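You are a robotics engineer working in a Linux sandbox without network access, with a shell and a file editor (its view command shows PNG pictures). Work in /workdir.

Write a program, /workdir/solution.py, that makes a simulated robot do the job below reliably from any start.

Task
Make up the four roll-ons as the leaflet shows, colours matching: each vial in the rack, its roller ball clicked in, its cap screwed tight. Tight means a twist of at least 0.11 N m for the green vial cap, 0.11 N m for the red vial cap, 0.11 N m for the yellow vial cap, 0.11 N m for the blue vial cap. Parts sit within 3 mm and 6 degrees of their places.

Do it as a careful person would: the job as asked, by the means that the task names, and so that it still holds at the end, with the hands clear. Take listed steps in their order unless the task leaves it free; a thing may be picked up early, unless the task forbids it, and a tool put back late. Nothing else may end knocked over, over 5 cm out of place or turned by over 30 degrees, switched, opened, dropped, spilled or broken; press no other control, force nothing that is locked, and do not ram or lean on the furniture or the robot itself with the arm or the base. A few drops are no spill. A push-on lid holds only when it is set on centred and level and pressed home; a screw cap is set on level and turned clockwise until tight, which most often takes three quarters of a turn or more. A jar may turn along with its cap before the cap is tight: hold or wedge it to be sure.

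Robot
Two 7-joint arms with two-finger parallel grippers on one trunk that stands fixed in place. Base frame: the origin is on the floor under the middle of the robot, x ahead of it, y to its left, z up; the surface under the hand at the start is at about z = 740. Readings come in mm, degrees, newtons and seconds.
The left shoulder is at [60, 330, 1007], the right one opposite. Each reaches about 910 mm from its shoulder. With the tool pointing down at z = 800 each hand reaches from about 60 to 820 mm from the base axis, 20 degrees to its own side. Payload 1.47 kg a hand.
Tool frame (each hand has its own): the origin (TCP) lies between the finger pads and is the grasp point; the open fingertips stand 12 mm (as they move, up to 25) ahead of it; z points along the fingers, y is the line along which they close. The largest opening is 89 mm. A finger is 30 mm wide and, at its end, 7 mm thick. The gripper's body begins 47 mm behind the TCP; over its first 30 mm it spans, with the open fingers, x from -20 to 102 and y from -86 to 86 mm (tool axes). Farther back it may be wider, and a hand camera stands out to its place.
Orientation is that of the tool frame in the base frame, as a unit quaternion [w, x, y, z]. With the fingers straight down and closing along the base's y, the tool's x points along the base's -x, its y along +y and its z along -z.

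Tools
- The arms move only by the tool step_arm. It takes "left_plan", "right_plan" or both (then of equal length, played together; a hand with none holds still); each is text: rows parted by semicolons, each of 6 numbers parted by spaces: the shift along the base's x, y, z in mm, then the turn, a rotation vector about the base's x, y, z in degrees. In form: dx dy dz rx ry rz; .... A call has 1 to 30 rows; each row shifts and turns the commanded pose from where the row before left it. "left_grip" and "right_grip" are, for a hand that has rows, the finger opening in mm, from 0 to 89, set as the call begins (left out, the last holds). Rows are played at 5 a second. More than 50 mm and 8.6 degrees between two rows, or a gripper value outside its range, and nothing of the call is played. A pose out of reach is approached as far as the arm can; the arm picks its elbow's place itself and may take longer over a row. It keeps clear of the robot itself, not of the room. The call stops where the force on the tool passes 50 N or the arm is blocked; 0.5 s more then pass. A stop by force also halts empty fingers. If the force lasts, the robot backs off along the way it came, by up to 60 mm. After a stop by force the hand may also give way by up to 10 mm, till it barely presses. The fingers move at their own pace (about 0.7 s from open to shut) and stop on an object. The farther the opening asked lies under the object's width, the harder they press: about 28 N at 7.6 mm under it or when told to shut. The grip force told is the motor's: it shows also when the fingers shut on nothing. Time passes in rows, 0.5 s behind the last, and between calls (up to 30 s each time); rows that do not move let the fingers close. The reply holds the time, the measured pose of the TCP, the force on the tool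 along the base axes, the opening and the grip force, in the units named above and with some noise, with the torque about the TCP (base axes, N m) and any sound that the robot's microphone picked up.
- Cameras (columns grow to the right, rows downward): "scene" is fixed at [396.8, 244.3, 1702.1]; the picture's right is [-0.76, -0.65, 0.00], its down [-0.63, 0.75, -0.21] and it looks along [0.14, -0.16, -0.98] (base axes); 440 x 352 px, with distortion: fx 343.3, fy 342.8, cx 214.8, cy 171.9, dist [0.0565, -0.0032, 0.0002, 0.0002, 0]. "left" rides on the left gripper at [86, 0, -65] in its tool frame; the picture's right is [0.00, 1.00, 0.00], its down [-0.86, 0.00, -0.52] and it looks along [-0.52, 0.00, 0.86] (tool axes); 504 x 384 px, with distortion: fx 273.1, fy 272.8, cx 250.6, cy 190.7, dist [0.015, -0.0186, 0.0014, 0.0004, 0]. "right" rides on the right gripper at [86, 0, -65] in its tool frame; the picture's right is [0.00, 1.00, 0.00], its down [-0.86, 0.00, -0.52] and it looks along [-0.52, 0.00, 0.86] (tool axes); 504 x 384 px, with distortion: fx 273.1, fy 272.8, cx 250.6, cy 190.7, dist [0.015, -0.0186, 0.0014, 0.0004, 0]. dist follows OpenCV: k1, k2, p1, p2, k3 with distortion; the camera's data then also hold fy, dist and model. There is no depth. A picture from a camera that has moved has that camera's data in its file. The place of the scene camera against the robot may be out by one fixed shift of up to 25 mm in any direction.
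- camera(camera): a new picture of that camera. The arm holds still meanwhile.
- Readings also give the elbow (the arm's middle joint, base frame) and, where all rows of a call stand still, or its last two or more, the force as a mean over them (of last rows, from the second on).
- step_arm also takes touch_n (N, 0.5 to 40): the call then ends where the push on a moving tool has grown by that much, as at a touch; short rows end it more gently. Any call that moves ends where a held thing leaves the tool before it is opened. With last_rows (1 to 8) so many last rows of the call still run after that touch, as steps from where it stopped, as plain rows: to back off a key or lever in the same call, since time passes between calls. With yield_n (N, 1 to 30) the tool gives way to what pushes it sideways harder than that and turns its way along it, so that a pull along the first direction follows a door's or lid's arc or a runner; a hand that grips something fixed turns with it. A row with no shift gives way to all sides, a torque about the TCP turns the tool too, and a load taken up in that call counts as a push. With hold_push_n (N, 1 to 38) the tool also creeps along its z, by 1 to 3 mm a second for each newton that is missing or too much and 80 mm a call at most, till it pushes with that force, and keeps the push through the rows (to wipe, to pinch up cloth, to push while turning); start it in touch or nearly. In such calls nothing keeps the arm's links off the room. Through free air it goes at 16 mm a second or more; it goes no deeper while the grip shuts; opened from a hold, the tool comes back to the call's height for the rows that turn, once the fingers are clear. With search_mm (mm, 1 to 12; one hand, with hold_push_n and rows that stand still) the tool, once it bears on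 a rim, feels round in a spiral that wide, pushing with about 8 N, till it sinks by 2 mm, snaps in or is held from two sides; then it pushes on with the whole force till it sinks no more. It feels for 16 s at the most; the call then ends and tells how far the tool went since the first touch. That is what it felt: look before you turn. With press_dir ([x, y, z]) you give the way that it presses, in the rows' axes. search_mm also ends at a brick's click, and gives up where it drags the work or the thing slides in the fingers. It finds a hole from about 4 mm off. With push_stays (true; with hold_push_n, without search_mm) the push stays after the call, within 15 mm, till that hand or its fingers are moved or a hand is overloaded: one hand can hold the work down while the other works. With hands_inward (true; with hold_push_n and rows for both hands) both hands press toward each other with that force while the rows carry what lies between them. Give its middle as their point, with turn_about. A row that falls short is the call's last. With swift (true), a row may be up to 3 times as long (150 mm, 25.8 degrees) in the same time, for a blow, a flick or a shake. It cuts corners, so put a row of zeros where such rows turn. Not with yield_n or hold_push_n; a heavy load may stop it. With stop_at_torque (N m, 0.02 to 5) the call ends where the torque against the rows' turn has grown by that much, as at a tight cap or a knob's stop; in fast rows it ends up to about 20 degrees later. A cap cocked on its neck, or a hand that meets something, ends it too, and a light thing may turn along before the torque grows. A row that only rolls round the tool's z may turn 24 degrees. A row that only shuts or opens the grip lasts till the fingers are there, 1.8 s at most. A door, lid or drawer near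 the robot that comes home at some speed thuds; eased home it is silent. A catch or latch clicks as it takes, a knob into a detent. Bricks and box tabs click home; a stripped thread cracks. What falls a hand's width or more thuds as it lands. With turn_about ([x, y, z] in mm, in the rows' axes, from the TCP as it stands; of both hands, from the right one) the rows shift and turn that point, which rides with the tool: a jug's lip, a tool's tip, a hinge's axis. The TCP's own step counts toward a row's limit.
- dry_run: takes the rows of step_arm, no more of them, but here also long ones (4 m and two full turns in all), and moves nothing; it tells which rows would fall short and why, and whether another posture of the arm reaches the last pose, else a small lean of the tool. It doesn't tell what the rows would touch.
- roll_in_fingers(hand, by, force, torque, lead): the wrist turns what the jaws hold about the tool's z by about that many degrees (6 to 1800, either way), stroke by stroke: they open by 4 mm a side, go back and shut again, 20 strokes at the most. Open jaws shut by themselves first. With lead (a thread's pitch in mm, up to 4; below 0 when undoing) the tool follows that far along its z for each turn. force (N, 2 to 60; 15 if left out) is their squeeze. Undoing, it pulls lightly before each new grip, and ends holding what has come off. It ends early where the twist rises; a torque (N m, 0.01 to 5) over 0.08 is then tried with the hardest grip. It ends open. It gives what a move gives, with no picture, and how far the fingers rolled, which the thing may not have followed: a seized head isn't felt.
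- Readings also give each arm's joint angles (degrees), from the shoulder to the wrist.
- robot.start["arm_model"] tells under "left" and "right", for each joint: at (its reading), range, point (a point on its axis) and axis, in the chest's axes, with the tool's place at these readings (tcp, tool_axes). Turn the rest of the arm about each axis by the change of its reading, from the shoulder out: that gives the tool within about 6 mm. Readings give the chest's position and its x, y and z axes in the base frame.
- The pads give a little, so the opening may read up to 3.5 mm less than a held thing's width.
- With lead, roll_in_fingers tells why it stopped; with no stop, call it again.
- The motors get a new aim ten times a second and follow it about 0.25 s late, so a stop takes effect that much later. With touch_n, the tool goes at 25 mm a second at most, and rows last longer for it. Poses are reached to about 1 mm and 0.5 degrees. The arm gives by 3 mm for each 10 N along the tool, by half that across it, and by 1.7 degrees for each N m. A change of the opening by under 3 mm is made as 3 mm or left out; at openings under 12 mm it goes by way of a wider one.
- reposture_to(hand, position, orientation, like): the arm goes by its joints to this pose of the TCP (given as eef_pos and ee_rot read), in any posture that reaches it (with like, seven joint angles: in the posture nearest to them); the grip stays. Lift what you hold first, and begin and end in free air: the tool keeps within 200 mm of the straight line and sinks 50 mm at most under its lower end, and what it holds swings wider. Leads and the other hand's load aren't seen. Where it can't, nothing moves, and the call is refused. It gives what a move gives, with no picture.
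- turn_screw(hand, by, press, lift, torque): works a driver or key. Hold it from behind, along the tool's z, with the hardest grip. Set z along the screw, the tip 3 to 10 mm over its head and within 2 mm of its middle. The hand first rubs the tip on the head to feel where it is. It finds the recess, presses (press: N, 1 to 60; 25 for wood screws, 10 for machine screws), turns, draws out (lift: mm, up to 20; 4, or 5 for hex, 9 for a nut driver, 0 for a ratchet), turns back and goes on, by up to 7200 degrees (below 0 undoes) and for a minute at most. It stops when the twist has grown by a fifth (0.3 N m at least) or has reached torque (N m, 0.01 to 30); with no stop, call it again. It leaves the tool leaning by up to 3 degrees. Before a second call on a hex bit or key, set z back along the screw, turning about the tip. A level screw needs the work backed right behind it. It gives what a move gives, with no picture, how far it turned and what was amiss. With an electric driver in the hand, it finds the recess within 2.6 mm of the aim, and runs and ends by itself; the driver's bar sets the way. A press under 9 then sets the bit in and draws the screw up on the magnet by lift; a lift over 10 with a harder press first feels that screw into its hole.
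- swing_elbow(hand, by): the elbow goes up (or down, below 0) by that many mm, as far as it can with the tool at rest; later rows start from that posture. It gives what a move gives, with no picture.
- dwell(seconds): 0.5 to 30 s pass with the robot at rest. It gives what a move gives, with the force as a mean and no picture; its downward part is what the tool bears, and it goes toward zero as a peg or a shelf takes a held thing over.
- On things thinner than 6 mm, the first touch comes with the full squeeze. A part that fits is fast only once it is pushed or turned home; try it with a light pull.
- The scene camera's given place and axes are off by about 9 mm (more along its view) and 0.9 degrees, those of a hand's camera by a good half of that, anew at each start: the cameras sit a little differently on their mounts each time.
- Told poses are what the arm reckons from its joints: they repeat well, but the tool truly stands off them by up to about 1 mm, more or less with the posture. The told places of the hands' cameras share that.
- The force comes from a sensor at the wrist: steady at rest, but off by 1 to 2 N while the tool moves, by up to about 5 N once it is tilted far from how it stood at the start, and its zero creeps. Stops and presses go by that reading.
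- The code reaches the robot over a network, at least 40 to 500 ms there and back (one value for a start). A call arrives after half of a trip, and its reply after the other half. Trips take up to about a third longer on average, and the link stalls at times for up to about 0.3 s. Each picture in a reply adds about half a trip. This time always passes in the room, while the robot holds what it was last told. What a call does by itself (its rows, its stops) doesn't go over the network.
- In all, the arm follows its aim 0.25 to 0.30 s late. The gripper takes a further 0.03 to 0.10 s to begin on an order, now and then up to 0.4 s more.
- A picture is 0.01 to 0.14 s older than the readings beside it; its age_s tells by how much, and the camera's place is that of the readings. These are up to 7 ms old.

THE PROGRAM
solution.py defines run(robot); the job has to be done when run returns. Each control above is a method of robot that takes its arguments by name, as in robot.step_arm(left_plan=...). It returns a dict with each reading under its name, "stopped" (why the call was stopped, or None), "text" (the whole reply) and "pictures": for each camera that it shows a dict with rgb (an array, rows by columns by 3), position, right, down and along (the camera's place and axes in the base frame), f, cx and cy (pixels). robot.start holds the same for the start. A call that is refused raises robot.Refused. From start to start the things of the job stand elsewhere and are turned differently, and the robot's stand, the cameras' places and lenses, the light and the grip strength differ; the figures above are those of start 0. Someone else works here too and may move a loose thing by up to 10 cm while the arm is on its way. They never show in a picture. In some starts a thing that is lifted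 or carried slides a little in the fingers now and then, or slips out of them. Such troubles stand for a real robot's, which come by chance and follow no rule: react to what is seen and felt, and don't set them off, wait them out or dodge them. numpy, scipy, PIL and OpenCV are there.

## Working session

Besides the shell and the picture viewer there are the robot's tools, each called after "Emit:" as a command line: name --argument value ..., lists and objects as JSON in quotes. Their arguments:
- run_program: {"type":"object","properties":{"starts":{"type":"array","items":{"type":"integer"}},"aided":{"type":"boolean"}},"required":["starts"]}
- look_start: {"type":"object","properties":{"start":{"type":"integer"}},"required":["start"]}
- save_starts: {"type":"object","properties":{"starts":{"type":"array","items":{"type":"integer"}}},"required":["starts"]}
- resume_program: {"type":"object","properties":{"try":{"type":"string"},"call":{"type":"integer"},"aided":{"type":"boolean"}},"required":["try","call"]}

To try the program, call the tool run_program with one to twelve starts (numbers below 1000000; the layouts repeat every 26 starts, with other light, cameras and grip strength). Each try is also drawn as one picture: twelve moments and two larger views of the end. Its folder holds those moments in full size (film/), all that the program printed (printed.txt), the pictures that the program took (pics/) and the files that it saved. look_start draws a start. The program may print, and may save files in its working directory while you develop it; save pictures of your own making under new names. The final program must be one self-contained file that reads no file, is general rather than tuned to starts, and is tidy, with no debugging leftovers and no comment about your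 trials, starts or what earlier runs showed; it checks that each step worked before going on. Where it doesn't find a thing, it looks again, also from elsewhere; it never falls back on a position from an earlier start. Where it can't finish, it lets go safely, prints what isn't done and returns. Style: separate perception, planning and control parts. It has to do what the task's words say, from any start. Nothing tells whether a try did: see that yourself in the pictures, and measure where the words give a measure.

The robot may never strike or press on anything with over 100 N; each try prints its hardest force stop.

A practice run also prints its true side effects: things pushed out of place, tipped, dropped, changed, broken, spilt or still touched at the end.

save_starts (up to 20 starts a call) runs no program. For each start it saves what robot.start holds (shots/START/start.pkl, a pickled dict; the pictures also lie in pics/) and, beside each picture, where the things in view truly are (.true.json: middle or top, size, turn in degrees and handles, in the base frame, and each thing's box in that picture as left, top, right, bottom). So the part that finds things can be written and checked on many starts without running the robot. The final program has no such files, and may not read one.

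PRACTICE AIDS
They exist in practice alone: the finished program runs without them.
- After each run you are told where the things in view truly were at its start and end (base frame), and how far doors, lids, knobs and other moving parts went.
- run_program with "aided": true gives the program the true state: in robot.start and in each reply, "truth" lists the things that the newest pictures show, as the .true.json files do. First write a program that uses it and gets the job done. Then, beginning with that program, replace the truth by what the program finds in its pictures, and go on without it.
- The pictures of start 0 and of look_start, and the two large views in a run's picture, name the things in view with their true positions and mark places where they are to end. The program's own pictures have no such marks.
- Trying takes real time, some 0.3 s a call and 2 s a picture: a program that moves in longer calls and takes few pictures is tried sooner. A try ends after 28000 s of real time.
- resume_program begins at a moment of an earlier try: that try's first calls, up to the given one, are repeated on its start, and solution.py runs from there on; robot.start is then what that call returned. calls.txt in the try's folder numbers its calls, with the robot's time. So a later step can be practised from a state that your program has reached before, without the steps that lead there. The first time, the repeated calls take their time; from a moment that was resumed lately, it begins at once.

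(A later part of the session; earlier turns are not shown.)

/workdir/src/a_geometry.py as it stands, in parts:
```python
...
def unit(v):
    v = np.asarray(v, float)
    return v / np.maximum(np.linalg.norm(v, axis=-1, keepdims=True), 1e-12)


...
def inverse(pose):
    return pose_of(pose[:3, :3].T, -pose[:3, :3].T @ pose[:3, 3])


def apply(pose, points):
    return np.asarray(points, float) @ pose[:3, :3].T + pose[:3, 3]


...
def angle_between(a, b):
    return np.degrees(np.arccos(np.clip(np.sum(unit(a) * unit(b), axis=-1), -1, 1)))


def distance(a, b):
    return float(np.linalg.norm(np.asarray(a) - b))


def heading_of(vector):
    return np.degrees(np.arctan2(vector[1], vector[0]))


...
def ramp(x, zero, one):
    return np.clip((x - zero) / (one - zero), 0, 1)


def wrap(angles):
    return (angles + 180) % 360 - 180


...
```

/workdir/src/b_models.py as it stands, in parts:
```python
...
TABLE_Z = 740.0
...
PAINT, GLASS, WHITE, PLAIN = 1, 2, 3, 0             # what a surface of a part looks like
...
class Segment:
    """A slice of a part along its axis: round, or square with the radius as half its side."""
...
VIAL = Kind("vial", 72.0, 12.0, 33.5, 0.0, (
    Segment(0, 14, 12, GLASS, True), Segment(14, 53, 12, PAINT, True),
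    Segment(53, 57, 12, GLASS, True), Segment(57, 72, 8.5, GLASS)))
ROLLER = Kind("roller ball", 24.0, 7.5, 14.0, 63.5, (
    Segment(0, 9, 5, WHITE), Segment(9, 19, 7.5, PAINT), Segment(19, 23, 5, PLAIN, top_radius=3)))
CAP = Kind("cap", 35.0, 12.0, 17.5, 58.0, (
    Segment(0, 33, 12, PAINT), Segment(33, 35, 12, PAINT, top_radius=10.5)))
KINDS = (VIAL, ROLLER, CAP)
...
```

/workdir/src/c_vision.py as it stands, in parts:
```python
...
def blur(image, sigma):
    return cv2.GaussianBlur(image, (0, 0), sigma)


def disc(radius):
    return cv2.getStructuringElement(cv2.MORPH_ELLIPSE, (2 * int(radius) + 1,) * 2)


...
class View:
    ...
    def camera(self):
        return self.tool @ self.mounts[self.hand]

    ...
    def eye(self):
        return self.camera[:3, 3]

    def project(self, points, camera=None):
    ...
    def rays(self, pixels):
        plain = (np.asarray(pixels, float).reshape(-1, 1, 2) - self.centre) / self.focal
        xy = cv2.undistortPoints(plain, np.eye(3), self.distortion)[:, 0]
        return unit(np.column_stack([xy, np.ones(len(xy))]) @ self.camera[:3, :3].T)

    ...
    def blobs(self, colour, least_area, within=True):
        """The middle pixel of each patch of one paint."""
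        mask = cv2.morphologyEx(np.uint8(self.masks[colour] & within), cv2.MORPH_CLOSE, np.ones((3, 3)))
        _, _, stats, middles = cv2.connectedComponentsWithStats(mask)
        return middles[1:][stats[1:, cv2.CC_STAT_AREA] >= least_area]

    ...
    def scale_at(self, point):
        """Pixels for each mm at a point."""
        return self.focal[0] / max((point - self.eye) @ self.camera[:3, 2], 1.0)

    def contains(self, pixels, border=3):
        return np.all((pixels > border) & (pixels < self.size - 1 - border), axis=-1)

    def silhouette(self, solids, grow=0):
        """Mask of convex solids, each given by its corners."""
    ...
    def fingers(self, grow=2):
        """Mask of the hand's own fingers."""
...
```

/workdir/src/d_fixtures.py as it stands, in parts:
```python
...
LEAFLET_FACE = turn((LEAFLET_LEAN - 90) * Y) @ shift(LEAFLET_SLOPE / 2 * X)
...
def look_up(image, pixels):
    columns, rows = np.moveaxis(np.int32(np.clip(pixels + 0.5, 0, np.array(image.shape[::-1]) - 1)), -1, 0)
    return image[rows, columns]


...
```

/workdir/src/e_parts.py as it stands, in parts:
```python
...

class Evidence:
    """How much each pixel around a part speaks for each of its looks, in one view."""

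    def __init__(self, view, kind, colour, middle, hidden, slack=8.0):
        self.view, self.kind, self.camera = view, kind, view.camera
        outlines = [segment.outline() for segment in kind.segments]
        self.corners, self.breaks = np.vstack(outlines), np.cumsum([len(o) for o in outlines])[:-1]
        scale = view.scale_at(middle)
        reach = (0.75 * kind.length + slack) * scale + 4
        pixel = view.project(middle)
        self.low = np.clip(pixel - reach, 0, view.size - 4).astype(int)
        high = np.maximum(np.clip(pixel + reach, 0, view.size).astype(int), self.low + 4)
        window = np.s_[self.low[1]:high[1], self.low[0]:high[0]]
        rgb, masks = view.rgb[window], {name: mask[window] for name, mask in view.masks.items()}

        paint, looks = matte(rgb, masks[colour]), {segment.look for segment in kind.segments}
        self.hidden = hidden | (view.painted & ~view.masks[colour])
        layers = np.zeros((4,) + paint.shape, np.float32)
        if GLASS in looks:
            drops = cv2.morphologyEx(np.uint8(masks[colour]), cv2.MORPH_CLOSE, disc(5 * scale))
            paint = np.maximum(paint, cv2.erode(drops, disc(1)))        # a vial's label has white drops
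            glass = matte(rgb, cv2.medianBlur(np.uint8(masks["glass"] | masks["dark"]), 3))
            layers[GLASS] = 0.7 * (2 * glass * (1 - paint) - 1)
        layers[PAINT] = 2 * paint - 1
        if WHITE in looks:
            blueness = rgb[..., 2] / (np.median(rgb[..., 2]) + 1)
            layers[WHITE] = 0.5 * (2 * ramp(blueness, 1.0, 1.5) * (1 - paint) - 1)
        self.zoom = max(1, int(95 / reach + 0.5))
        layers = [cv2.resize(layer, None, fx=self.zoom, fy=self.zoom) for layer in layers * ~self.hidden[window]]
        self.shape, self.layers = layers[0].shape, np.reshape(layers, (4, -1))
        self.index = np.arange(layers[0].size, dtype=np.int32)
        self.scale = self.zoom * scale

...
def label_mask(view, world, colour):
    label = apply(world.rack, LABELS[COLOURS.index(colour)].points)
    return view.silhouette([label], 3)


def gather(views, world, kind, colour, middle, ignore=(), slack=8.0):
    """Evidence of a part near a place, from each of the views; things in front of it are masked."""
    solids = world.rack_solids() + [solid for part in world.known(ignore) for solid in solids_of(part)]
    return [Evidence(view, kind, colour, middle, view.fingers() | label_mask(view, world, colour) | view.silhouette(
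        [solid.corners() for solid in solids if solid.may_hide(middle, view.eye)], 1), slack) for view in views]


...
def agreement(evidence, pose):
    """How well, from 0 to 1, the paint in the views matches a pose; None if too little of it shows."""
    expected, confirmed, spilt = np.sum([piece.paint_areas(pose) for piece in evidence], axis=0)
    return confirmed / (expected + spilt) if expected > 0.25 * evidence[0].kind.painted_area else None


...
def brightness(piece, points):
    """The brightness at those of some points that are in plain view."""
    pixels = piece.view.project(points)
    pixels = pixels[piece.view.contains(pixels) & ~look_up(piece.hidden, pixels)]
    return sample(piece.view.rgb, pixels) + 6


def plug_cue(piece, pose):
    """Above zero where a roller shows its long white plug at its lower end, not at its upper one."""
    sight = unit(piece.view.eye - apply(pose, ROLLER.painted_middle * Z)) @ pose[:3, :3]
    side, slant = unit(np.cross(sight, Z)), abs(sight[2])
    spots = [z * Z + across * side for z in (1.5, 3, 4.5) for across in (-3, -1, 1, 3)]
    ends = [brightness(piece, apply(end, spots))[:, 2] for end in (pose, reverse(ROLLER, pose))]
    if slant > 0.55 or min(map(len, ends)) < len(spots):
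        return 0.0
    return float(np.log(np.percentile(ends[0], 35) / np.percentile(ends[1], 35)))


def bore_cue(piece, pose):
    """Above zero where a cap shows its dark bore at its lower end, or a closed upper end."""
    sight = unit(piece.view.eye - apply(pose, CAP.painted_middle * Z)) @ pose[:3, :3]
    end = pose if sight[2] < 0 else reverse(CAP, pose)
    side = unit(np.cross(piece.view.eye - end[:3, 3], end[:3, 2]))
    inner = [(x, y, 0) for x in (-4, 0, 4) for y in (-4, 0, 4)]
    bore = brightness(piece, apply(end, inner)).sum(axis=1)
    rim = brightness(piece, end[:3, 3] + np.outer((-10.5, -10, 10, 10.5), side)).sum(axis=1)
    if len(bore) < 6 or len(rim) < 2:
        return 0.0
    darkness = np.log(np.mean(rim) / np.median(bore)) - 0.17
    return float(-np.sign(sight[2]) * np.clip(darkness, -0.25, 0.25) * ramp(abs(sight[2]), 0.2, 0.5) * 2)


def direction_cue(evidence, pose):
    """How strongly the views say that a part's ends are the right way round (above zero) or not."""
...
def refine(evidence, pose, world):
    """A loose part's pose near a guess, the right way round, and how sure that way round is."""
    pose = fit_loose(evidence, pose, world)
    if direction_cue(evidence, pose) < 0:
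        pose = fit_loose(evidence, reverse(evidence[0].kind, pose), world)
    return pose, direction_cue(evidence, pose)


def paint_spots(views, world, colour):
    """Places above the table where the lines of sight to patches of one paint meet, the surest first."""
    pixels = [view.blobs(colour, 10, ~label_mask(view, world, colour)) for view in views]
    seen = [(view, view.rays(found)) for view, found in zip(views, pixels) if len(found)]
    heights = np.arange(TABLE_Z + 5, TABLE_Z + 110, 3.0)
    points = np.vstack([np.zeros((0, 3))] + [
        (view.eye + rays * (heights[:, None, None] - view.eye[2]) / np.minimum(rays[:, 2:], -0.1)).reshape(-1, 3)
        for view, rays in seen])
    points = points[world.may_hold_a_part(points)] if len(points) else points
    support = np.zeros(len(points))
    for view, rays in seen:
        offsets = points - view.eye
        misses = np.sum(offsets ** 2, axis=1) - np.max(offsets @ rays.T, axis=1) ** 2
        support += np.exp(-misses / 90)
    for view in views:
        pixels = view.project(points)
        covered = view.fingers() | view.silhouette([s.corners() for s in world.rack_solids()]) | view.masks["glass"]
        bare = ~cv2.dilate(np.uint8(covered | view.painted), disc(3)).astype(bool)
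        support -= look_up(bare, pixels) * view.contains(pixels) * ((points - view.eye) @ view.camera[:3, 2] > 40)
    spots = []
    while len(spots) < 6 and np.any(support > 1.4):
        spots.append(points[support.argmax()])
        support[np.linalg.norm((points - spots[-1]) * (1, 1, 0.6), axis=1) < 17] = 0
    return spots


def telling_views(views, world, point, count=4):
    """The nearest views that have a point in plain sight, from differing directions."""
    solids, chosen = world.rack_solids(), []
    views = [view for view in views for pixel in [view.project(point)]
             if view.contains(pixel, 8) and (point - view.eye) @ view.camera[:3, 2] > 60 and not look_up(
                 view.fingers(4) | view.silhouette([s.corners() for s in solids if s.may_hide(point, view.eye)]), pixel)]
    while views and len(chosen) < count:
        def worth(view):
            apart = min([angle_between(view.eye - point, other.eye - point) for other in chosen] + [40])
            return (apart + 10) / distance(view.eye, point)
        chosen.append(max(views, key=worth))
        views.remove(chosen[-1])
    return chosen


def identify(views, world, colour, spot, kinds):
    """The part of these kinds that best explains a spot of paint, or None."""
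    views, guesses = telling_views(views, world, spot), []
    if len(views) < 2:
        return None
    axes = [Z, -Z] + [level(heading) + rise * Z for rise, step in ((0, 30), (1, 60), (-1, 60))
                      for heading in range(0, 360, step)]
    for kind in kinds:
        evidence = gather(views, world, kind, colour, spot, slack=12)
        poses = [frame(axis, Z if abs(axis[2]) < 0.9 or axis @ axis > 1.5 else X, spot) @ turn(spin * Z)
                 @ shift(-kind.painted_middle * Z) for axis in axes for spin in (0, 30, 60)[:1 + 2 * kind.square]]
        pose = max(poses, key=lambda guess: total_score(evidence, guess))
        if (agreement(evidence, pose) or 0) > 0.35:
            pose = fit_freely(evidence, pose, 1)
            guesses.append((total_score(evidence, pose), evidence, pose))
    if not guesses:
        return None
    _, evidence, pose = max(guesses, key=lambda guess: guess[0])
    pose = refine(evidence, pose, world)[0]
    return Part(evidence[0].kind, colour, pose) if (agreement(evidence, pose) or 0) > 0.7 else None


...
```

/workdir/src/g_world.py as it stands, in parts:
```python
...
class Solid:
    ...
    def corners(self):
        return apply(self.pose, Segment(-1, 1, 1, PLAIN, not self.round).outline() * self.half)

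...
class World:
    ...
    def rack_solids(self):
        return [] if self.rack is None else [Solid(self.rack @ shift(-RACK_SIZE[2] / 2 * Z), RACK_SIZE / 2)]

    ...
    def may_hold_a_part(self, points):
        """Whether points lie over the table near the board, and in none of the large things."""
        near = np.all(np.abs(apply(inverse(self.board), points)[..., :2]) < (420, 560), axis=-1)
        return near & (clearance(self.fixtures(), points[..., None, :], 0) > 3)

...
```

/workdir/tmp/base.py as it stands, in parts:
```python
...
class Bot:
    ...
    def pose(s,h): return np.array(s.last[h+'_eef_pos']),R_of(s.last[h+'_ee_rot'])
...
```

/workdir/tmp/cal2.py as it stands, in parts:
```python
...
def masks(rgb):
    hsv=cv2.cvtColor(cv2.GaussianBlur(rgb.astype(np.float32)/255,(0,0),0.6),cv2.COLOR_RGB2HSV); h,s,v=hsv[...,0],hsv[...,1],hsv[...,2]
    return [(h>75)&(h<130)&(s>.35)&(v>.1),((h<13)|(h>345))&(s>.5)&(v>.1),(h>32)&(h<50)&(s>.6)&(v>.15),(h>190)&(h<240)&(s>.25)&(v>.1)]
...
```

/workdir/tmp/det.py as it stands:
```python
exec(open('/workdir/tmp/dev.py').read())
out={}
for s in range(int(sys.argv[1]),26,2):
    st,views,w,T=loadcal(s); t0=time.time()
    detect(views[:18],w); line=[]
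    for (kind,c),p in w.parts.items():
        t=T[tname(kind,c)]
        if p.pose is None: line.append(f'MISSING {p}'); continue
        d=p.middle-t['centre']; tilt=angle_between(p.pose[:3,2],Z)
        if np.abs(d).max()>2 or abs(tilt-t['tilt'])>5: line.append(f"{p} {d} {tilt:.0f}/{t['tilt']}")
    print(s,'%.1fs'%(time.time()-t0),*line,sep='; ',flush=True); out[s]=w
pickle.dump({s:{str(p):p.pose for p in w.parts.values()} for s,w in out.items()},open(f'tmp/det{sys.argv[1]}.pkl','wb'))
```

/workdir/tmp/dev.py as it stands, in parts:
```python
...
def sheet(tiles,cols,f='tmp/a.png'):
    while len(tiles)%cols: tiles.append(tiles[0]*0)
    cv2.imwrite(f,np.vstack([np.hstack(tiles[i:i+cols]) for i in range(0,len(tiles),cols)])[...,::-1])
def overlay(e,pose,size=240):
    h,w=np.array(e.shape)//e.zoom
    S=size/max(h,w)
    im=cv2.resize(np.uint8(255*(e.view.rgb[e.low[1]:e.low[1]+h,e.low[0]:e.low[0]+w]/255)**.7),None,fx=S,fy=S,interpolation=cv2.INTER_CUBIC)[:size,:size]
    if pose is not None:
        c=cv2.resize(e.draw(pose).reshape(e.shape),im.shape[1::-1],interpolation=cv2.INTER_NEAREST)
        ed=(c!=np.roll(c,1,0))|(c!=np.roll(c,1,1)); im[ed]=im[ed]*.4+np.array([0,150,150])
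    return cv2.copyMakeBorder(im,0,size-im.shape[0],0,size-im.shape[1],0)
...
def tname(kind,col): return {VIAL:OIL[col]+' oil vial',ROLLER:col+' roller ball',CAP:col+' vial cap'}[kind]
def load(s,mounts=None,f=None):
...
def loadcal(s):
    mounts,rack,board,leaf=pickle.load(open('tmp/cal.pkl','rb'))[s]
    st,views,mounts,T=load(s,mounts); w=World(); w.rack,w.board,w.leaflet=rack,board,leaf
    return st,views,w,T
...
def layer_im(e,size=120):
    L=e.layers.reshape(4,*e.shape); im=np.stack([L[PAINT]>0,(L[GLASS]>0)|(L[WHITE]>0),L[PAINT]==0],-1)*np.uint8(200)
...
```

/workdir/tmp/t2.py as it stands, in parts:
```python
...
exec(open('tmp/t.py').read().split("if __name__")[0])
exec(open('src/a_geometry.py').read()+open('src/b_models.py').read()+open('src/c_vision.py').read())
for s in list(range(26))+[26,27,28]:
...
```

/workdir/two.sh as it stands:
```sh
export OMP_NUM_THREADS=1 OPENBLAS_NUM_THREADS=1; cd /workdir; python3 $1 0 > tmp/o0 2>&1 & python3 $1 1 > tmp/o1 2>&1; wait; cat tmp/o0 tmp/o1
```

```bash
cd /workdir && cat > tmp/t.py <<'E'
exec(open('/workdir/tmp/dev.py').read())
t=[]
for s,kind,c in ((2,VIAL,'yellow'),(4,ROLLER,'yellow'),(10,VIAL,'green'),(12,ROLLER,'blue'),(1,ROLLER,'yellow'),(3,CAP,'blue'),(7,VIAL,'green'),(21,ROLLER,'green')):
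    st,views,w,T=loadcal(s); views=views[:18]
    m=np.array(T[tname(kind,c)]['centre'])
    sp=paint_spots(views,w,c); print(s,c,kind.name,m,[np.round(x-m) for i,x in enumerate(sp)])
    vs=telling_views(views,w,m); ev=gather(vs,w,kind,c,m)
    near=min(sp,key=lambda x:distance(x,m)); p=identify(views,w,c,near,KINDS); print('   ',p,None if p is None else (p.middle-m))
    r=[overlay(e,None,130) for e in ev]; l=[layer_im(e,130) for e in ev]
    t+=r+[r[0]*0]*(4-len(r))+l+[r[0]*0]*(4-len(r))
sheet(t,8)
E
python3 tmp/t.py
```

```text
2 yellow vial [431. 250. 752.] [array([ 144., -446.,    8.]), array([ 374., -448.,   38.]), array([297., -95.,   5.]), array([ 390., -183.,   71.]), array([ 150., -430.,   23.]), array([ 385., -448.,   62.])]
    None None
4 yellow roller ball [652. 220. 755.] [array([-234., -337.,   -4.]), array([ 0., -2.,  2.]), array([ 147., -370.,   35.]), array([-150.,   45.,   20.]), array([-145.,   29.,   29.]), array([ 160., -235.,   59.])]
    None None
10 green vial [599. 201. 784.] [array([  62., -346.,  -27.]), array([  96., -416.,  -24.]), array([ 214., -360.,   27.]), array([  80., -411.,  -15.]), array([ 112., -420.,  -33.]), array([ 222., -103.,   51.])]
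    None None
12 blue roller ball [713. 173. 755.] [array([-2., -1.,  5.]), array([  98., -247.,   38.]), array([ -85., -435.,   -1.]), array([-82.,  87.,  17.]), array([ -91., -419.,    5.]), array([  92., -101.,   38.])]
    None None
1 yellow roller ball [689. 173. 755.] [array([-140., -324.,    5.]), array([-1., -1.,  5.]), array([-122.,   26.,   20.]), array([-129., -316.,   23.]), array([ 108., -363.,   38.]), array([124., -93.,  65.])]
    None None
3 blue cap [ 668. -305.  752.] [array([-22., 529.,   8.]), array([ -6., 362.,  23.]), array([134., 409.,  41.]), array([139., 264.,  38.]), array([142., 536.,  68.]), array([-10., 346.,  32.])]
    None None
7 green vial [772. 338. 776.] [array([ -67., -216.,  -19.]), array([  17., -436.,  -16.]), array([   0., -431.,   -4.]), array([  78., -419.,   14.]), array([  30., -446.,  -22.]), array([-0., -4., -7.])]
    None None
21 green roller ball [673. 208. 755.] [array([  43., -313.,    5.]), array([1., 0., 2.]), array([-36.,  30.,  23.]), array([ 190., -290.,   53.]), array([-39.,  14.,  32.]), array([-36.,  47.,  11.])]
    None None
```

View /workdir/tmp/a.png

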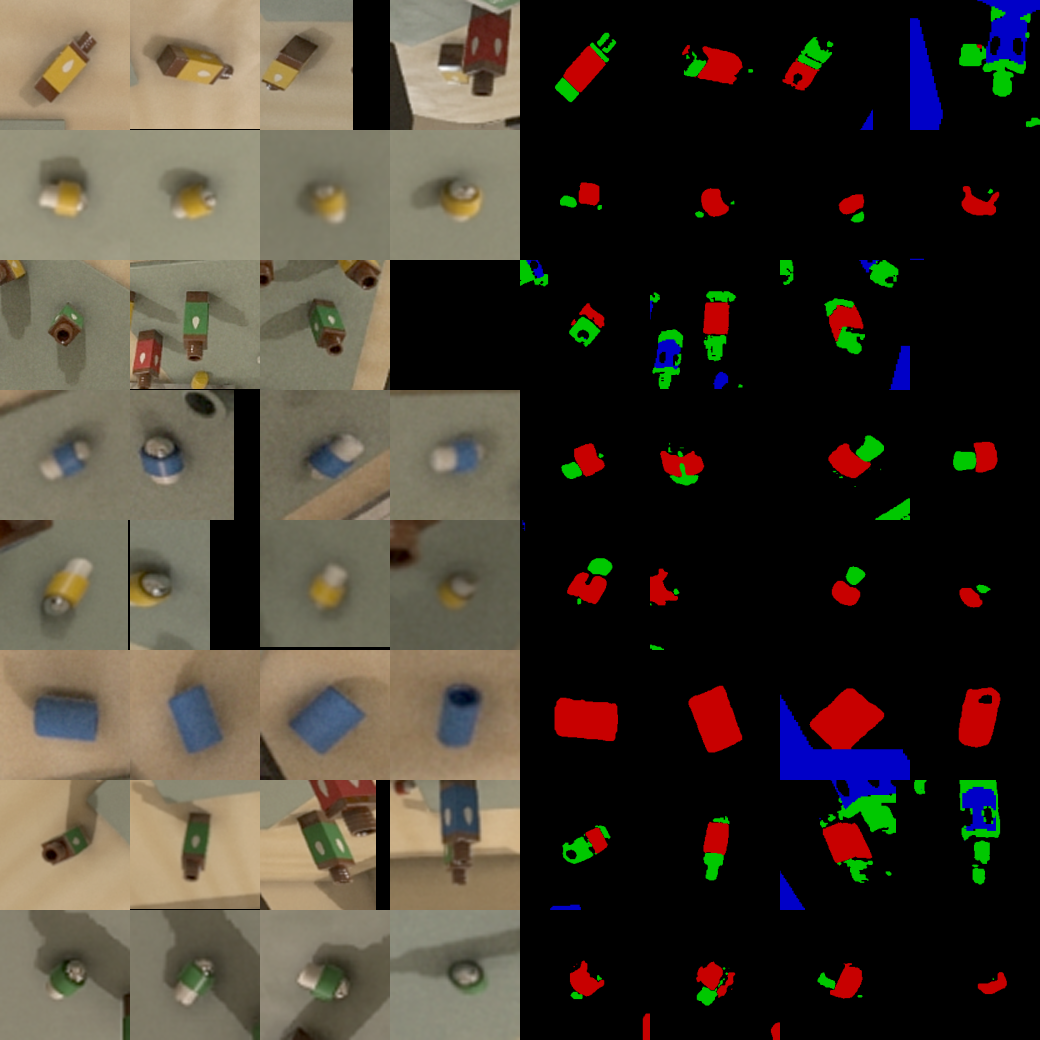

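```bash
cd /workdir && python3 - <<'E'
s=open('src/e_parts.py').read()
i=s.index('def paint_spots'); j=s.index('def telling_views')
s=s[:i]+'''def paint_spots(views, world, colour):
    """Places near the table where the lines of sight to patches of one paint meet, the surest first."""
    sights = [(number, view.eye, ray) for number, view in enumerate(views)
              for ray in view.rays(view.blobs(colour, 10, ~label_mask(view, world, colour))) if ray[2] < -0.2]
    if not sights:
        return []
    owners, eyes, rays = map(np.array, zip(*sights))
    heights = np.arange(TABLE_Z + 5, TABLE_Z + 260, 3.0)[:, None, None]
    points = (eyes + rays * (heights - eyes[:, 2:]) / rays[:, 2:]).reshape(-1, 3)
    printed = np.abs(apply(inverse(world.leaflet @ LEAFLET_FACE), points)[:, 2]) < 7
    kept = printed | world.may_hold_a_part(points)
    points, printed = points[kept], printed[kept]
    offsets = points[:, None] - eyes
    nearness = np.exp((np.sum(offsets * rays, axis=2) ** 2 - np.sum(offsets ** 2, axis=2)) / 90)
    denials = np.zeros(len(points))
    for view in views:
        pixels = view.project(points)
        covered = view.fingers() | view.silhouette([s.corners() for s in world.rack_solids()]) | view.masks["glass"]
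        bare = ~cv2.dilate(np.uint8(covered | view.painted), disc(3)).astype(bool)
        denials += look_up(bare, pixels) * view.contains(pixels) * ((points - view.eye) @ view.camera[:3, 2] > 40)
    spots = []
    while len(points) and len(spots) < 6:
        support = sum(nearness[:, owners == number].max(axis=1) for number in set(owners)) - denials
        best = support.argmax()
        if support[best] < 1.4:
            break
        if not printed[best]:
            spots.append(points[best])
        nearness[:, nearness[best] > 0.2] = 0       # each line of sight tells of one thing only
    return spots


'''+s[j:]
s=s.replace("(agreement(evidence, pose) or 0) > 0.7 else None","(agreement(evidence, pose) or 0) > 0.5 else None")
s=s.replace("(agreement(evidence, pose) or 0) > 0.35:","(agreement(evidence, pose) or 0) > 0.25:")
open('src/e_parts.py','w').write(s)
s=open('src/c_vision.py').read()
s=s.replace('''        xy = cv2.undistortPoints(plain, np.eye(3), self.distortion)[:, 0]
''','''        xy = cv2.undistortPoints(plain, np.eye(3), self.distortion)[:, 0] if len(plain) else np.zeros((0, 2))
''')
open('src/c_vision.py','w').write(s)
s=open('src/g_world.py').read()
s=s.replace('''        near = np.all(np.abs(apply(inverse(self.board), points)[..., :2]) < (420, 560), axis=-1)''','''        near = np.all(np.abs(apply(inverse(self.board), points)) < (420, 560, 110), axis=-1)''')
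open('src/g_world.py','w').write(s)
s=open('src/b_models.py').read()
s=s.replace("Segment(19, 23, 5, PLAIN, top_radius=3)","Segment(19, 23.5, 5.5, PLAIN, top_radius=3.5)")
open('src/b_models.py','w').write(s)
E
sh two.sh tmp/det.py
```

```text
0; 8.3s
2; 8.1s; yellow vial [ 1.7 -0.7 -0.9] 97/90
4; 8.9s; green roller ball [-3.1  0.5  0.5] 90/90; red roller ball [-1.2  3.   0.5] 90/90; yellow roller ball [-2.1  0.1  0.5] 90/90; blue roller ball [1.3 3.4 0.5] 90/90
6; 8.7s
8; 9.1s; yellow roller ball [-1.1  3.   0.5] 90/90
10; 8.7s; green roller ball [-2.8  2.6  0.5] 90/90
12; 8.4s; yellow roller ball [2.4 0.  0.5] 90/90
14; 9.0s; green cap [-0.1  2.2  0. ] 90/90
16; 8.5s
18; 9.2s
20; 10.7s
22; 9.3s
24; 9.9s
1; 8.2s
3; 7.5s; green vial [0.5 2.2 0. ] 0/0; green roller ball [1.2 2.4 0.5] 90/90
5; 8.3s; MISSING yellow roller ball
7; 8.4s; MISSING red roller ball
9; 8.4s
11; 8.2s
13; 9.2s; yellow roller ball [-4.3  3.3  0.5] 90/90; blue roller ball [-2.   1.7  2.4] 88/90; red cap [-1.5  1.   2.2] 1/0
15; 8.9s; red vial [ 0.  -0.4 -4.1] 177/0; blue cap [0.4 0.3 3.3] 93/90
17; 9.4s
19; 8.3s
21; 9.0s; blue cap [-0.3  0.9  2.7] 97/90
23; 9.3s
25; 9.1s; MISSING green vial
```

```bash
cd /workdir && cat >> tmp/dev.py <<'E'
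def aligned(v,kind,pose,size=48):
    a,b=v.project(apply(pose,[(0,0,0),(0,0,kind.length)])); c=(a+b)/2; u=unit(b-a); k=size/(1.35*kind.length*v.scale_at(pose[:3,3]))
    R=k*np.array([[-u[1],u[0]],[-u[0],-u[1]]]); M=np.c_[R,size/2-R@c]
    im=np.clip(cv2.warpAffine(v.rgb,M,(size,size),flags=cv2.INTER_CUBIC),0,255); return np.uint8(255*(im/255)**.65)
def loaddet(s):
    st,views,w,T=loadcal(s); D=pickle.load(open(f'tmp/det{s%2}.pkl','rb'))[s]
    for p in w.parts.values(): p.pose=D[str(p)]
    return st,views,w,T
E
cat > tmp/ins.py <<'E'
exec(open('/workdir/tmp/dev.py').read())
res={}
for s in range(int(sys.argv[1]),26,2):
    st,views,w,T=loaddet(s); t0=time.time(); line=[]
    for (kind,c),p in w.parts.items():
        vs=[v for v in views if v.mark==str(p)]; t=T[tname(kind,c)]
        if not vs or p.pose is None: continue
        ev=gather(vs,w,kind,c,p.middle,[p]); old=p.pose
        p.pose,cue=refine(ev,p.pose,w); d=p.middle-t['centre']; tilt=angle_between(p.pose[:3,2],Z); ag=agreement(ev,p.pose)
        cues=[round(direction_cue([e],p.pose),2) for e in ev]
        res[s,str(p)]=(p.pose,cue,ag,d,[aligned(v,kind,p.pose) for v in vs],wrap(heading_of(p.pose[:3,2])-t['yaw']))
        if np.abs(d).max()>1.5 or abs(tilt-t['tilt'])>4 or cue<0.25 or ag<.75: line.append(f"{p} {d} {tilt:.0f}/{t['tilt']} cue {cues} ag {ag:.2f}")
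    print(s,'%.1fs'%(time.time()-t0),*line,sep='; ',flush=True)
pickle.dump(res,open(f'tmp/ins{sys.argv[1]}.pkl','wb'))
E
sh two.sh tmp/ins.py
cat > tmp/t.py <<'E'
exec(open('/workdir/tmp/dev.py').read())
R={**pickle.load(open('tmp/ins0.pkl','rb')),**pickle.load(open('tmp/ins1.pkl','rb'))}
t=[]
for k in ('roller','cap'):
    rs=sorted([r for (s,n),r in R.items() if k in n],key=lambda r:r[1])
    print(k,len(rs),np.array([r[1] for r in rs[:20]])*10,np.sqrt(np.mean([r[3]**2 for r in rs],0)),np.percentile([r[2] for r in rs],[0,5,50]), np.percentile([abs(abs(r[5])-90) for r in rs],[50,90,97]))
    t+=[np.hstack(r[4]) for r in rs]
    while len(t)%15: t.append(t[0]*0)
sheet(t,15)
E
python3 tmp/t.py
```

```text
0; 1.0s; yellow roller ball [-0.3 -1.   0.5] 90/90 cue [0.33, -0.26] ag 0.91; green cap [-0.5 -0.2  0. ] 90/90 cue [0.0, 0.0] ag 0.92; red cap [-0.3 -0.5  0. ] 90/90 cue [0.0, 0.16] ag 0.96; yellow cap [ 0.5 -0.6  0. ] 90/90 cue [0.0, 0.12] ag 0.97
2; 1.2s; green roller ball [0.5 0.6 0.5] 90/90 cue [-0.16, 0.49] ag 0.72; green cap [0.2 0.4 0. ] 90/90 cue [0.0, 0.0] ag 0.93; yellow cap [-0.1  0.1  0. ] 90/90 cue [0.14, 0.0] ag 0.95
4; 1.3s; blue roller ball [ 0.3 -0.5  0.5] 90/90 cue [0.08, 0.01] ag 0.88; green cap [ 0.5 -0.7 -1.4] 91/90 cue [0.0, 0.14] ag 0.96
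6; 1.4s; green vial [0.5 1.5 0. ] 90/90 cue [np.float64(1.05), np.float64(0.97)] ag 0.94; green roller ball [ 0.5 -0.9  0.5] 90/90 cue [0.4, -0.36] ag 0.77; blue roller ball [-1.1  2.5  0.5] 90/90 cue [0.0, 0.08] ag 0.83; green cap [-1.   0.3  0. ] 90/90 cue [0.15, 0.0] ag 0.93; blue cap [-3.2  0.8  0. ] 90/90 cue [0.31, 0.22] ag 0.78
8; 1.2s; green cap [ 0.4 -0.4  0. ] 90/90 cue [0.0, 0.18] ag 0.98; yellow cap [ 0.  -0.2  0. ] 90/90 cue [0.03, 0.0] ag 0.98
10; 1.2s; green roller ball [ 0.1 -0.6  0.5] 90/90 cue [0.46, -0.41] ag 0.89; yellow roller ball [-0.  -0.1  0.5] 90/90 cue [-0.08, 0.22] ag 0.85; blue roller ball [-1.6 -0.6  0.5] 90/90 cue [1.21, 0.77] ag 0.90; green cap [0.2 0.1 0. ] 90/90 cue [0.12, 0.01] ag 0.91; red cap [ 0.1 -0.   0. ] 90/89 cue [0.11, 0.0] ag 0.94; blue cap [-0.4  1.1  0. ] 90/90 cue [0.0, 0.24] ag 0.96
12; 1.1s; red roller ball [ 0.2 -1.   0.5] 90/90 cue [0.09, 0.0] ag 0.81; yellow roller ball [ 2.1 -0.1  0.5] 90/90 cue [0.6, 0.12] ag 0.91; red cap [ 0.3 -0.3  0. ] 90/90 cue [0.2, 0.03] ag 0.94
14; 1.5s; blue vial [1.7 0.6 0. ] 0/0 cue [np.float64(0.56), np.float64(0.62)] ag 0.94; green cap [0.4 0.1 0. ] 90/90 cue [0.05, 0.0] ag 0.96; yellow cap [0.2 0.8 0. ] 90/90 cue [0.04, 0.0] ag 0.95
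16; 1.0s; green cap [-0.8 -0.3  1. ] 90/90 cue [0.09, 0.0] ag 0.88
18; 1.0s; green roller ball [0.4 0.4 0.5] 90/90 cue [0.13, 0.0] ag 0.91; red cap [-0.1 -0.3  0. ] 90/90 cue [-0.0, 0.19] ag 0.92; yellow cap [-0.2 -0.1  0. ] 90/90 cue [0.21, 0.0] ag 0.88
20; 1.3s; blue roller ball [-2.2  2.4  0.5] 90/90 cue [-0.02, -0.08] ag 0.88; yellow cap [ 0.4 -0.4  0. ] 90/90 cue [0.02, 0.09] ag 0.98
22; 1.1s; green roller ball [ 0.8 -1.1  0.5] 90/90 cue [-0.01, 0.19] ag 0.87; red cap [-0.7  0.3  0. ] 90/90 cue [0.01, 0.0] ag 0.93; yellow cap [ 0.8 -0.3  0. ] 90/90 cue [0.05, 0.0] ag 0.98; blue cap [-0.6  0.5  1.3] 83/90 cue [0.0, 0.04] ag 0.87
24; 1.0s; yellow cap [ 0.  -0.3  0. ] 90/90 cue [0.12, 0.09] ag 0.96
1; 1.0s; red roller ball [-0.5 -0.8  0.5] 90/90 cue [0.05, 0.0] ag 0.84
3; 1.0s; green roller ball [0.3 2.  0.5] 90/90 cue [0.8, 1.14] ag 0.83; blue roller ball [-0.1  1.7  0.5] 90/90 cue [0.67, 0.11] ag 0.87; green cap [-0.5  0.5  0. ] 90/90 cue [0.1, 0.01] ag 0.92; blue cap [-0.9  1.   0. ] 90/90 cue [0.0, 0.08] ag 0.84
5; 0.9s; green cap [-0.5 -0.6  0. ] 90/90 cue [0.13, 0.0] ag 0.95; red cap [-0.2 -0.4  1.5] 107/107 cue [0.5, 0.0] ag 0.87; yellow cap [-0.6 -0.1  0. ] 90/90 cue [0.02, 0.0] ag 0.97; blue cap [-0.   0.7  1.7] 83/90 cue [0.02, 0.0] ag 0.89
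7; 0.9s; yellow roller ball [0.9 0.2 0.5] 90/90 cue [0.01, 0.22] ag 0.80; blue roller ball [-0.6 -0.3  0.5] 90/90 cue [0.4, -0.27] ag 0.87
9; 1.5s; red roller ball [-1.   1.7  0.5] 90/90 cue [0.65, 0.64] ag 0.90; blue roller ball [0.3 3.4 0.5] 90/90 cue [0.66, -0.2] ag 0.77; green cap [-0.2  0.4  0. ] 90/90 cue [0.0, 0.1] ag 0.95; blue cap [-0.4 -0.   0. ] 90/90 cue [0.0, 0.19] ag 0.94
11; 1.1s; blue cap [-0.8 -0.1  0. ] 90/90 cue [0.09, 0.13] ag 0.93
13; 1.1s; yellow roller ball [-1.3  1.5  0.5] 90/90 cue [0.0, 0.31] ag 0.84; blue roller ball [-2.6  1.4  0.5] 90/90 cue [1.13, 0.0] ag 0.83; yellow cap [-0.8  0.5  0. ] 90/90 cue [0.02, 0.07] ag 0.97; blue cap [-1.2  1.6  0. ] 90/90 cue [0.11, 0.07] ag 0.93
15; 1.0s; yellow roller ball [-0.8 -1.6  0.5] 90/90 cue [1.23, 0.66] ag 0.76; blue roller ball [ 1.2 -0.   0.5] 90/90 cue [0.03, 0.16] ag 0.79; yellow cap [-0.6  1.   1.2] 111/111 cue [0.16, 0.0] ag 0.94; blue cap [0.2 1.  2. ] 101/90 cue [0.0, 0.5] ag 0.86
17; 1.2s; blue roller ball [-0.2 -0.   0.5] 90/90 cue [-0.34, 0.56] ag 0.82; red cap [-0.2  1.3  0. ] 90/90 cue [0.0, 0.0] ag 0.94; blue cap [-0.2  1.3  0. ] 90/90 cue [-0.02, 0.03] ag 0.93
19; 1.1s; blue cap [-0.2 -0.   0. ] 90/90 cue [0.04, 0.0] ag 0.86
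21; 1.1s; red roller ball [-0.6  1.4  0.5] 90/90 cue [-0.18, 0.28] ag 0.79; green cap [0.4 1.2 0. ] 90/90 cue [0.0, 0.16] ag 0.97; blue cap [-0.1  1.2  0. ] 90/90 cue [0.2, 0.0] ag 0.87
23; 1.4s; green roller ball [-0.4  2.6  0.5] 90/90 cue [-0.13, 0.34] ag 0.89; yellow roller ball [-1.   0.7  0.5] 90/90 cue [1.39, 0.02] ag 0.73; green cap [-0.2  0.4  0. ] 90/90 cue [0.0, -0.09] ag 0.93; yellow cap [-0.4  0.5  0. ] 90/90 cue [0.0, 0.05] ag 0.97
25; 1.2s; green roller ball [ 2.3 -0.4  0.5] 90/90 cue [0.17, 0.42] ag 0.84; red roller ball [1.6 0.6 0.5] 90/90 cue [0.76, 1.14] ag 0.85; blue roller ball [ 1.8 -0.5  0.5] 90/90 cue [0.59, 0.0] ag 0.59; green cap [ 2.4 -1.4  0. ] 90/90 cue [0.0, 0.23] ag 0.97; red cap [1.3 0.2 0. ] 90/90 cue [0.01, 0.17] ag 0.92; yellow cap [ 1.5 -0.   0. ] 90/90 cue [0.06, 0.5] ag 0.89; blue cap [ 1.7 -0.2  0. ] 90/90 cue [0.05, 0.0] ag 0.95
roller 102 [-1.   0.4  0.5  0.5  0.7  0.9  0.9  0.9  0.9  1.3  1.3  1.4  1.8  1.9  2.1  2.3  2.3  2.7  2.8  3.1] [0.8 0.9 0.5] [0.6 0.8 0.9] [ 2.7 18.1 43. ]
cap 104 [-0.9  0.   0.   0.   0.1  0.1  0.2  0.2  0.3  0.4  0.4  0.4  0.5  0.5  0.5  0.5  0.8  0.9  0.9  1. ] [0.7 0.6 0.4] [0.8 0.8 0.9] [ 0.8 83.1 89.2]
```

View /workdir/tmp/a.png

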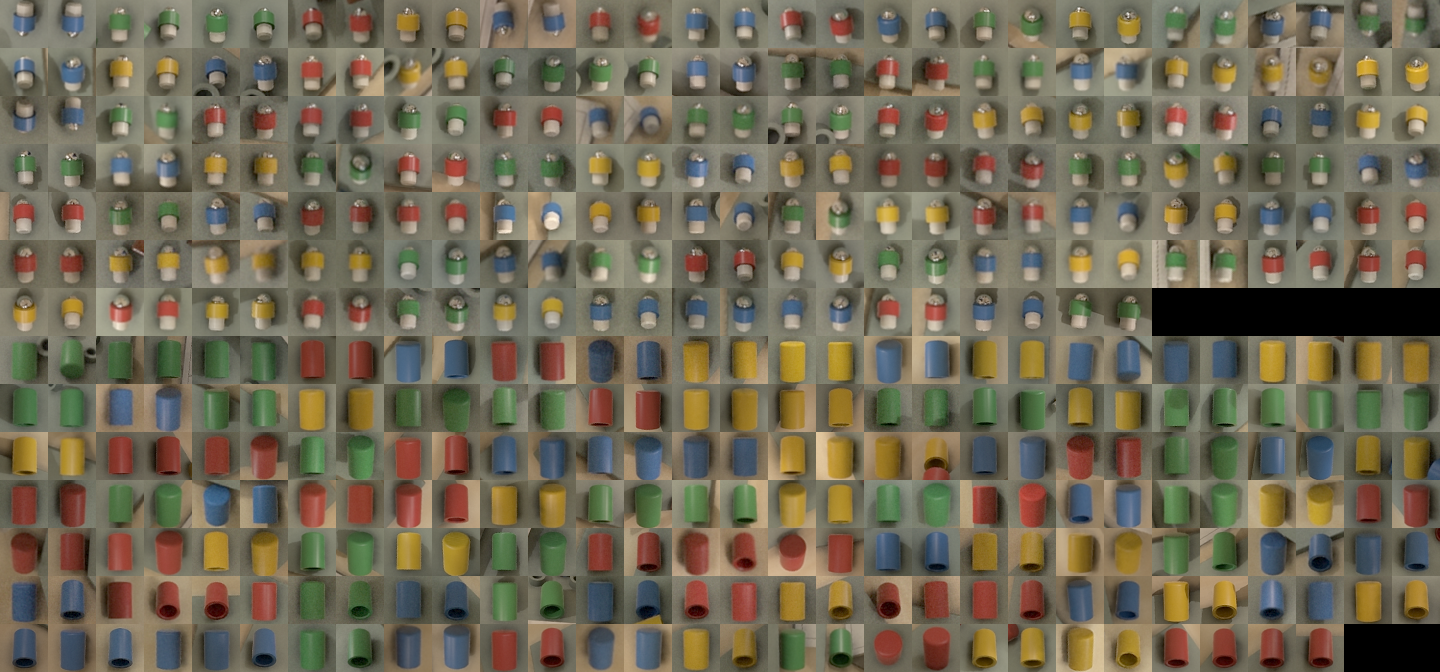

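```bash
cd /workdir && python3 - <<'E'
s=open('src/e_parts.py').read()
i=s.index('def plug_cue'); j=s.index('def bore_cue')
s=s[:i]+'''def plug_cue(piece, pose):
    """Above zero where a roller's long white plug stands out at its lower end, not at its upper one."""
    middle = apply(pose, ROLLER.painted_middle * Z)
    sight = unit(piece.view.eye - middle)
    side = unit(np.cross(sight, pose[:3, 2]))
    down = np.cross(sight, side)

    def standing_out(way):
        patches = [brightness(piece, [middle + (out + a) * way + (across + b) * side for a in (-0.7, 0.7) for b in (-1, 1)])
                   for out, across in ((11.8, 0), (11.8, -8), (11.8, 8), (18, 0))]
        if min(map(len, patches)) < 4:
            return np.nan
        plug, *around = [np.log(patch[:, 2].mean()) for patch in patches]
        return np.clip(plug - np.mean(sorted(around)[1:]), 0, 0.5)

    return float(np.nan_to_num(standing_out(down) - standing_out(-down)) * ramp(abs(sight @ pose[:3, 2]), 0.85, 0.6))


'''+s[j:]
open('src/e_parts.py','w').write(s)
E
cat > tmp/ins.py <<'E'
exec(open('/workdir/tmp/dev.py').read())
res={}
for s in range(int(sys.argv[1]),26,2):
    st,views,w,T=loaddet(s); t0=time.time(); line=[]
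    for (kind,c),p in w.parts.items():
        vs=[v for v in views if v.mark==str(p)]; t=T[tname(kind,c)]
        if not vs or p.pose is None or kind is not ROLLER: continue
        ev=gather(vs,w,kind,c,p.middle,[p]); old=p.pose
        p.pose,cue=refine(ev,p.pose,w); d=p.middle-t['centre']; tilt=angle_between(p.pose[:3,2],Z); ag=agreement(ev,p.pose)
        cues=[round(direction_cue([e],p.pose),2) for e in ev]
        res[s,str(p)]=(p.pose,cue,ag,d,[aligned(v,kind,p.pose,64) for v in vs],wrap(heading_of(p.pose[:3,2])-t['yaw']))
        if abs(d@p.pose[:3,2])>2 or cue<0.25 or min(cues)<0: line.append(f"{p} {d@p.pose[:3,2]:.1f} cue {cues}")
    if line: print(s,*line,sep='; ',flush=True)
pickle.dump(res,open(f'tmp/ins{sys.argv[1]}.pkl','wb'))
E
sh two.sh tmp/ins.py
cat > tmp/t.py <<'E'
exec(open('/workdir/tmp/dev.py').read())
R={**pickle.load(open('tmp/ins0.pkl','rb')),**pickle.load(open('tmp/ins1.pkl','rb'))}
t=[]
for k in ('roller',):
    rs=sorted([r for (s,n),r in R.items() if k in n],key=lambda r:r[1])
    print(k,len(rs),np.array([r[1] for r in rs[:20]])*10,np.sqrt(np.mean([r[3]**2 for r in rs],0)),np.percentile([r[2] for r in rs],[0,5,50]))
    t+=[np.hstack(r[4]) for r in rs]
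sheet(t,12)
E
python3 tmp/t.py
```

```text
6; blue roller ball -1.1 cue [0.06, 0.03]
12; yellow roller ball -2.1 cue [0.5, 0.02]
20; blue roller ball -0.5 cue [0.08, 0.12]
1; red roller ball -3.4 cue [0.0, 0.0]
7; yellow roller ball -0.9 cue [0.0, 0.0]
13; blue roller ball -2.9 cue [0.5, 0.08]
15; blue roller ball -2.4 cue [0.01, 0.0]
19; blue roller ball -0.5 cue [0.5, -0.04]
25; blue roller ball 1.2 cue [0.2, 0.0]
roller 102 [0.  0.  0.1 0.9 1.9 2.  2.8 3.1 3.4 3.5 3.5 3.7 4.3 4.3 4.4 4.4 4.4 4.5 4.6 4.6] [0.8 0.8 0.5] [0.6 0.8 0.9]
```

View /workdir/tmp/a.png

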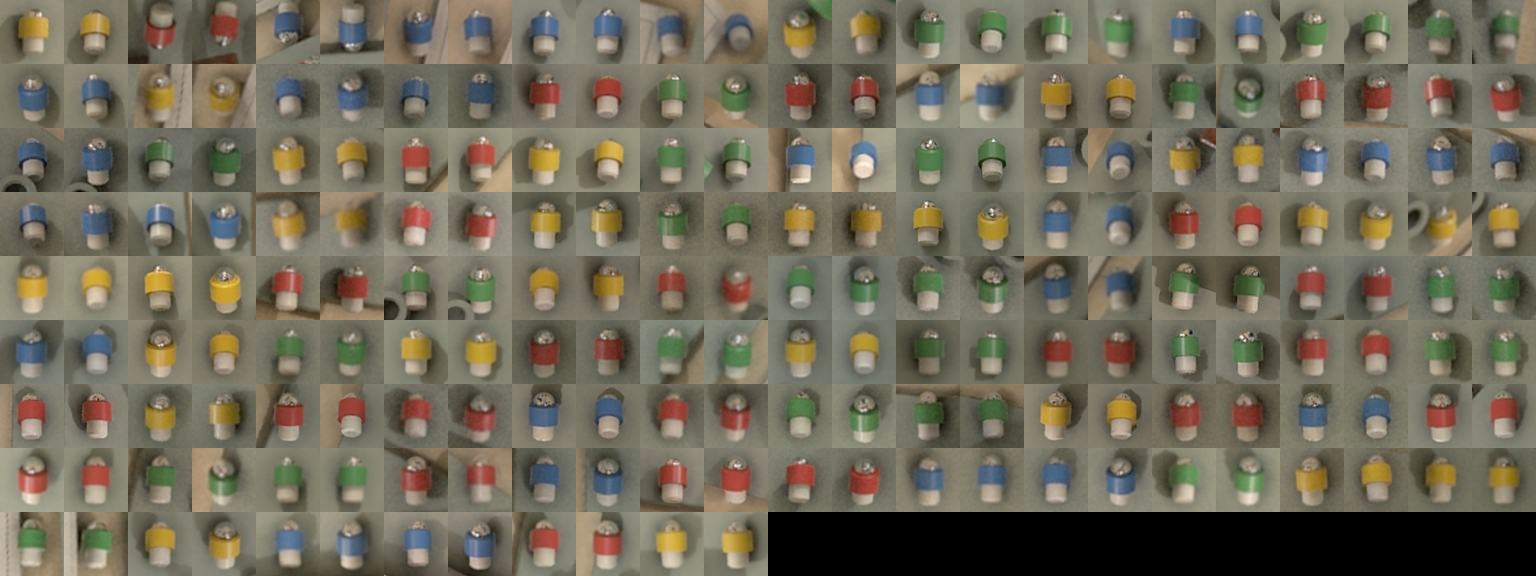

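```bash
cd /workdir && cat > tmp/t.py <<'E'
exec(open('/workdir/tmp/dev.py').read())
t=[]
for s,c in ((7,'yellow'),(1,'red'),(15,'blue'),(20,'blue'),(6,'blue')):
    st,views,w,T=loaddet(s); p=w.parts[ROLLER,c]
    vs=[v for v in views if v.mark==str(p)]; ev=gather(vs,w,ROLLER,c,p.middle,[p]); p.pose,cue=refine(ev,p.pose,w)
    t+=[overlay(e,p.pose,180) for e in ev]+[layer_im(e,180) for e in ev]
sheet(t,8)
E
python3 tmp/t.py
```

```text
(no output)
```

View /workdir/tmp/a.png

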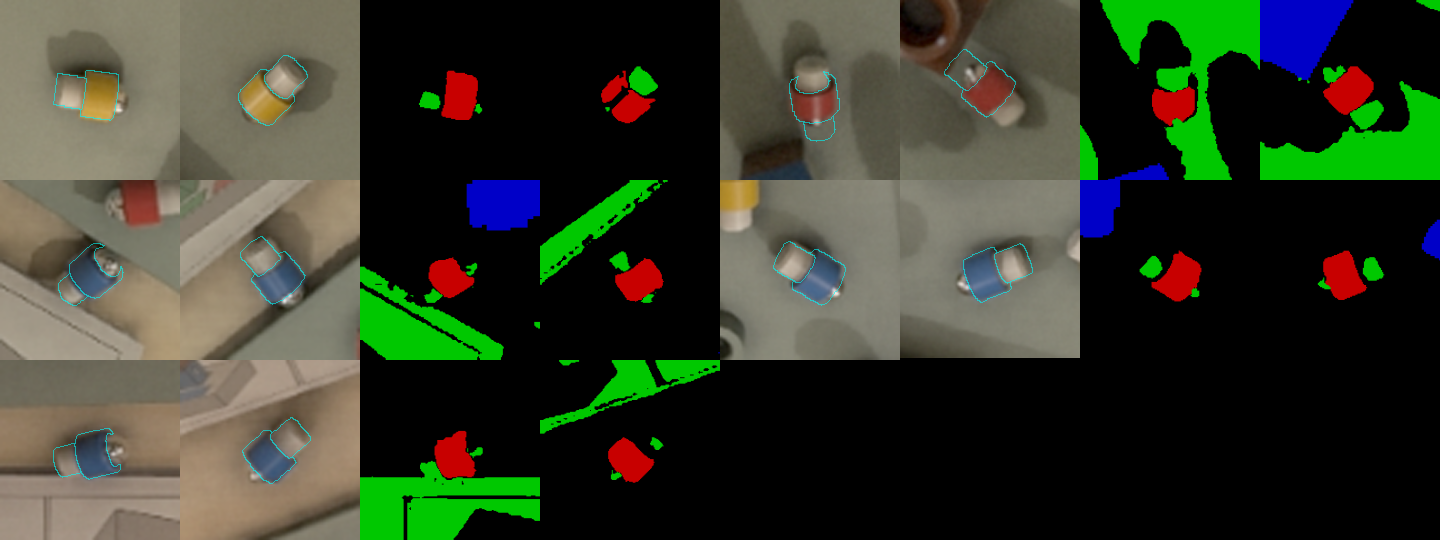

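```bash
cd /workdir && python3 - <<'E'
s=open('src/e_parts.py').read()
s=s.replace('''        plug, *around = [np.log(patch[:, 2].mean()) for patch in patches]
        return np.clip(plug - np.mean(sorted(around)[1:]), 0, 0.5)
''','''        plug, *around = [patch.mean(axis=0) for patch in patches]
        return min(np.mean(sorted(paleness(plug, np.array(around)))[:2]), 0.5)
''')
s=s.replace('''            blueness = rgb[..., 2] / (np.median(rgb[..., 2]) + 1)
            layers[WHITE] = 0.5 * (2 * ramp(blueness, 1.0, 1.5) * (1 - paint) - 1)
''','''            pale = paleness(blur(rgb, 0.7) + 6, np.median(rgb, axis=(0, 1)) + 6)
            layers[WHITE] = 0.4 * (2 * ramp(pale, 0.05, 0.35) * (1 - paint) - 1)
''')
s=s.replace('''class Evidence:''','''def paleness(colours, ground):
    """How much colours stand out, as white plastic does, from the green board or the orange table."""
    red, green, blue = np.moveaxis(np.log(colours / ground), -1, 0)
    return 0.5 * np.maximum(green, 0) + 2 * np.maximum(red - green, 0) + 1.5 * np.maximum(blue - green, 0)


class Evidence:''')
open('src/e_parts.py','w').write(s)
E
sh two.sh tmp/ins.py
cat > tmp/t.py <<'E'
exec(open('/workdir/tmp/dev.py').read())
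R={**pickle.load(open('tmp/ins0.pkl','rb')),**pickle.load(open('tmp/ins1.pkl','rb'))}
t=[]
for k in ('roller',):
    rs=sorted([r for (s,n),r in R.items() if k in n],key=lambda r:r[1])
    print(k,len(rs),np.array([r[1] for r in rs[:20]])*10,np.sqrt(np.mean([r[3]**2 for r in rs],0)),np.percentile([r[2] for r in rs],[0,5,50]))
    t+=[np.hstack(r[4]) for r in rs]
sheet(t,12)
E
python3 tmp/t.py
```

```text
22; yellow roller ball -0.4 cue [0.18, -0.0]
1; red roller ball -0.3 cue [0.07, 0.0]
3; green roller ball -2.0 cue [0.19, 0.39]
13; blue roller ball -3.0 cue [0.43, 0.11]
15; blue roller ball -1.3 cue [0.02, 0.03]
25; blue roller ball 1.2 cue [0.17, 0.0]
roller 102 [0.5 0.7 1.7 1.8 2.8 2.9 3.2 4.1 4.2 4.5 4.5 4.6 4.6 4.7 4.8 4.8 4.8 4.9 4.9 5.1] [0.8 0.7 0.5] [0.6 0.8 0.9]
```

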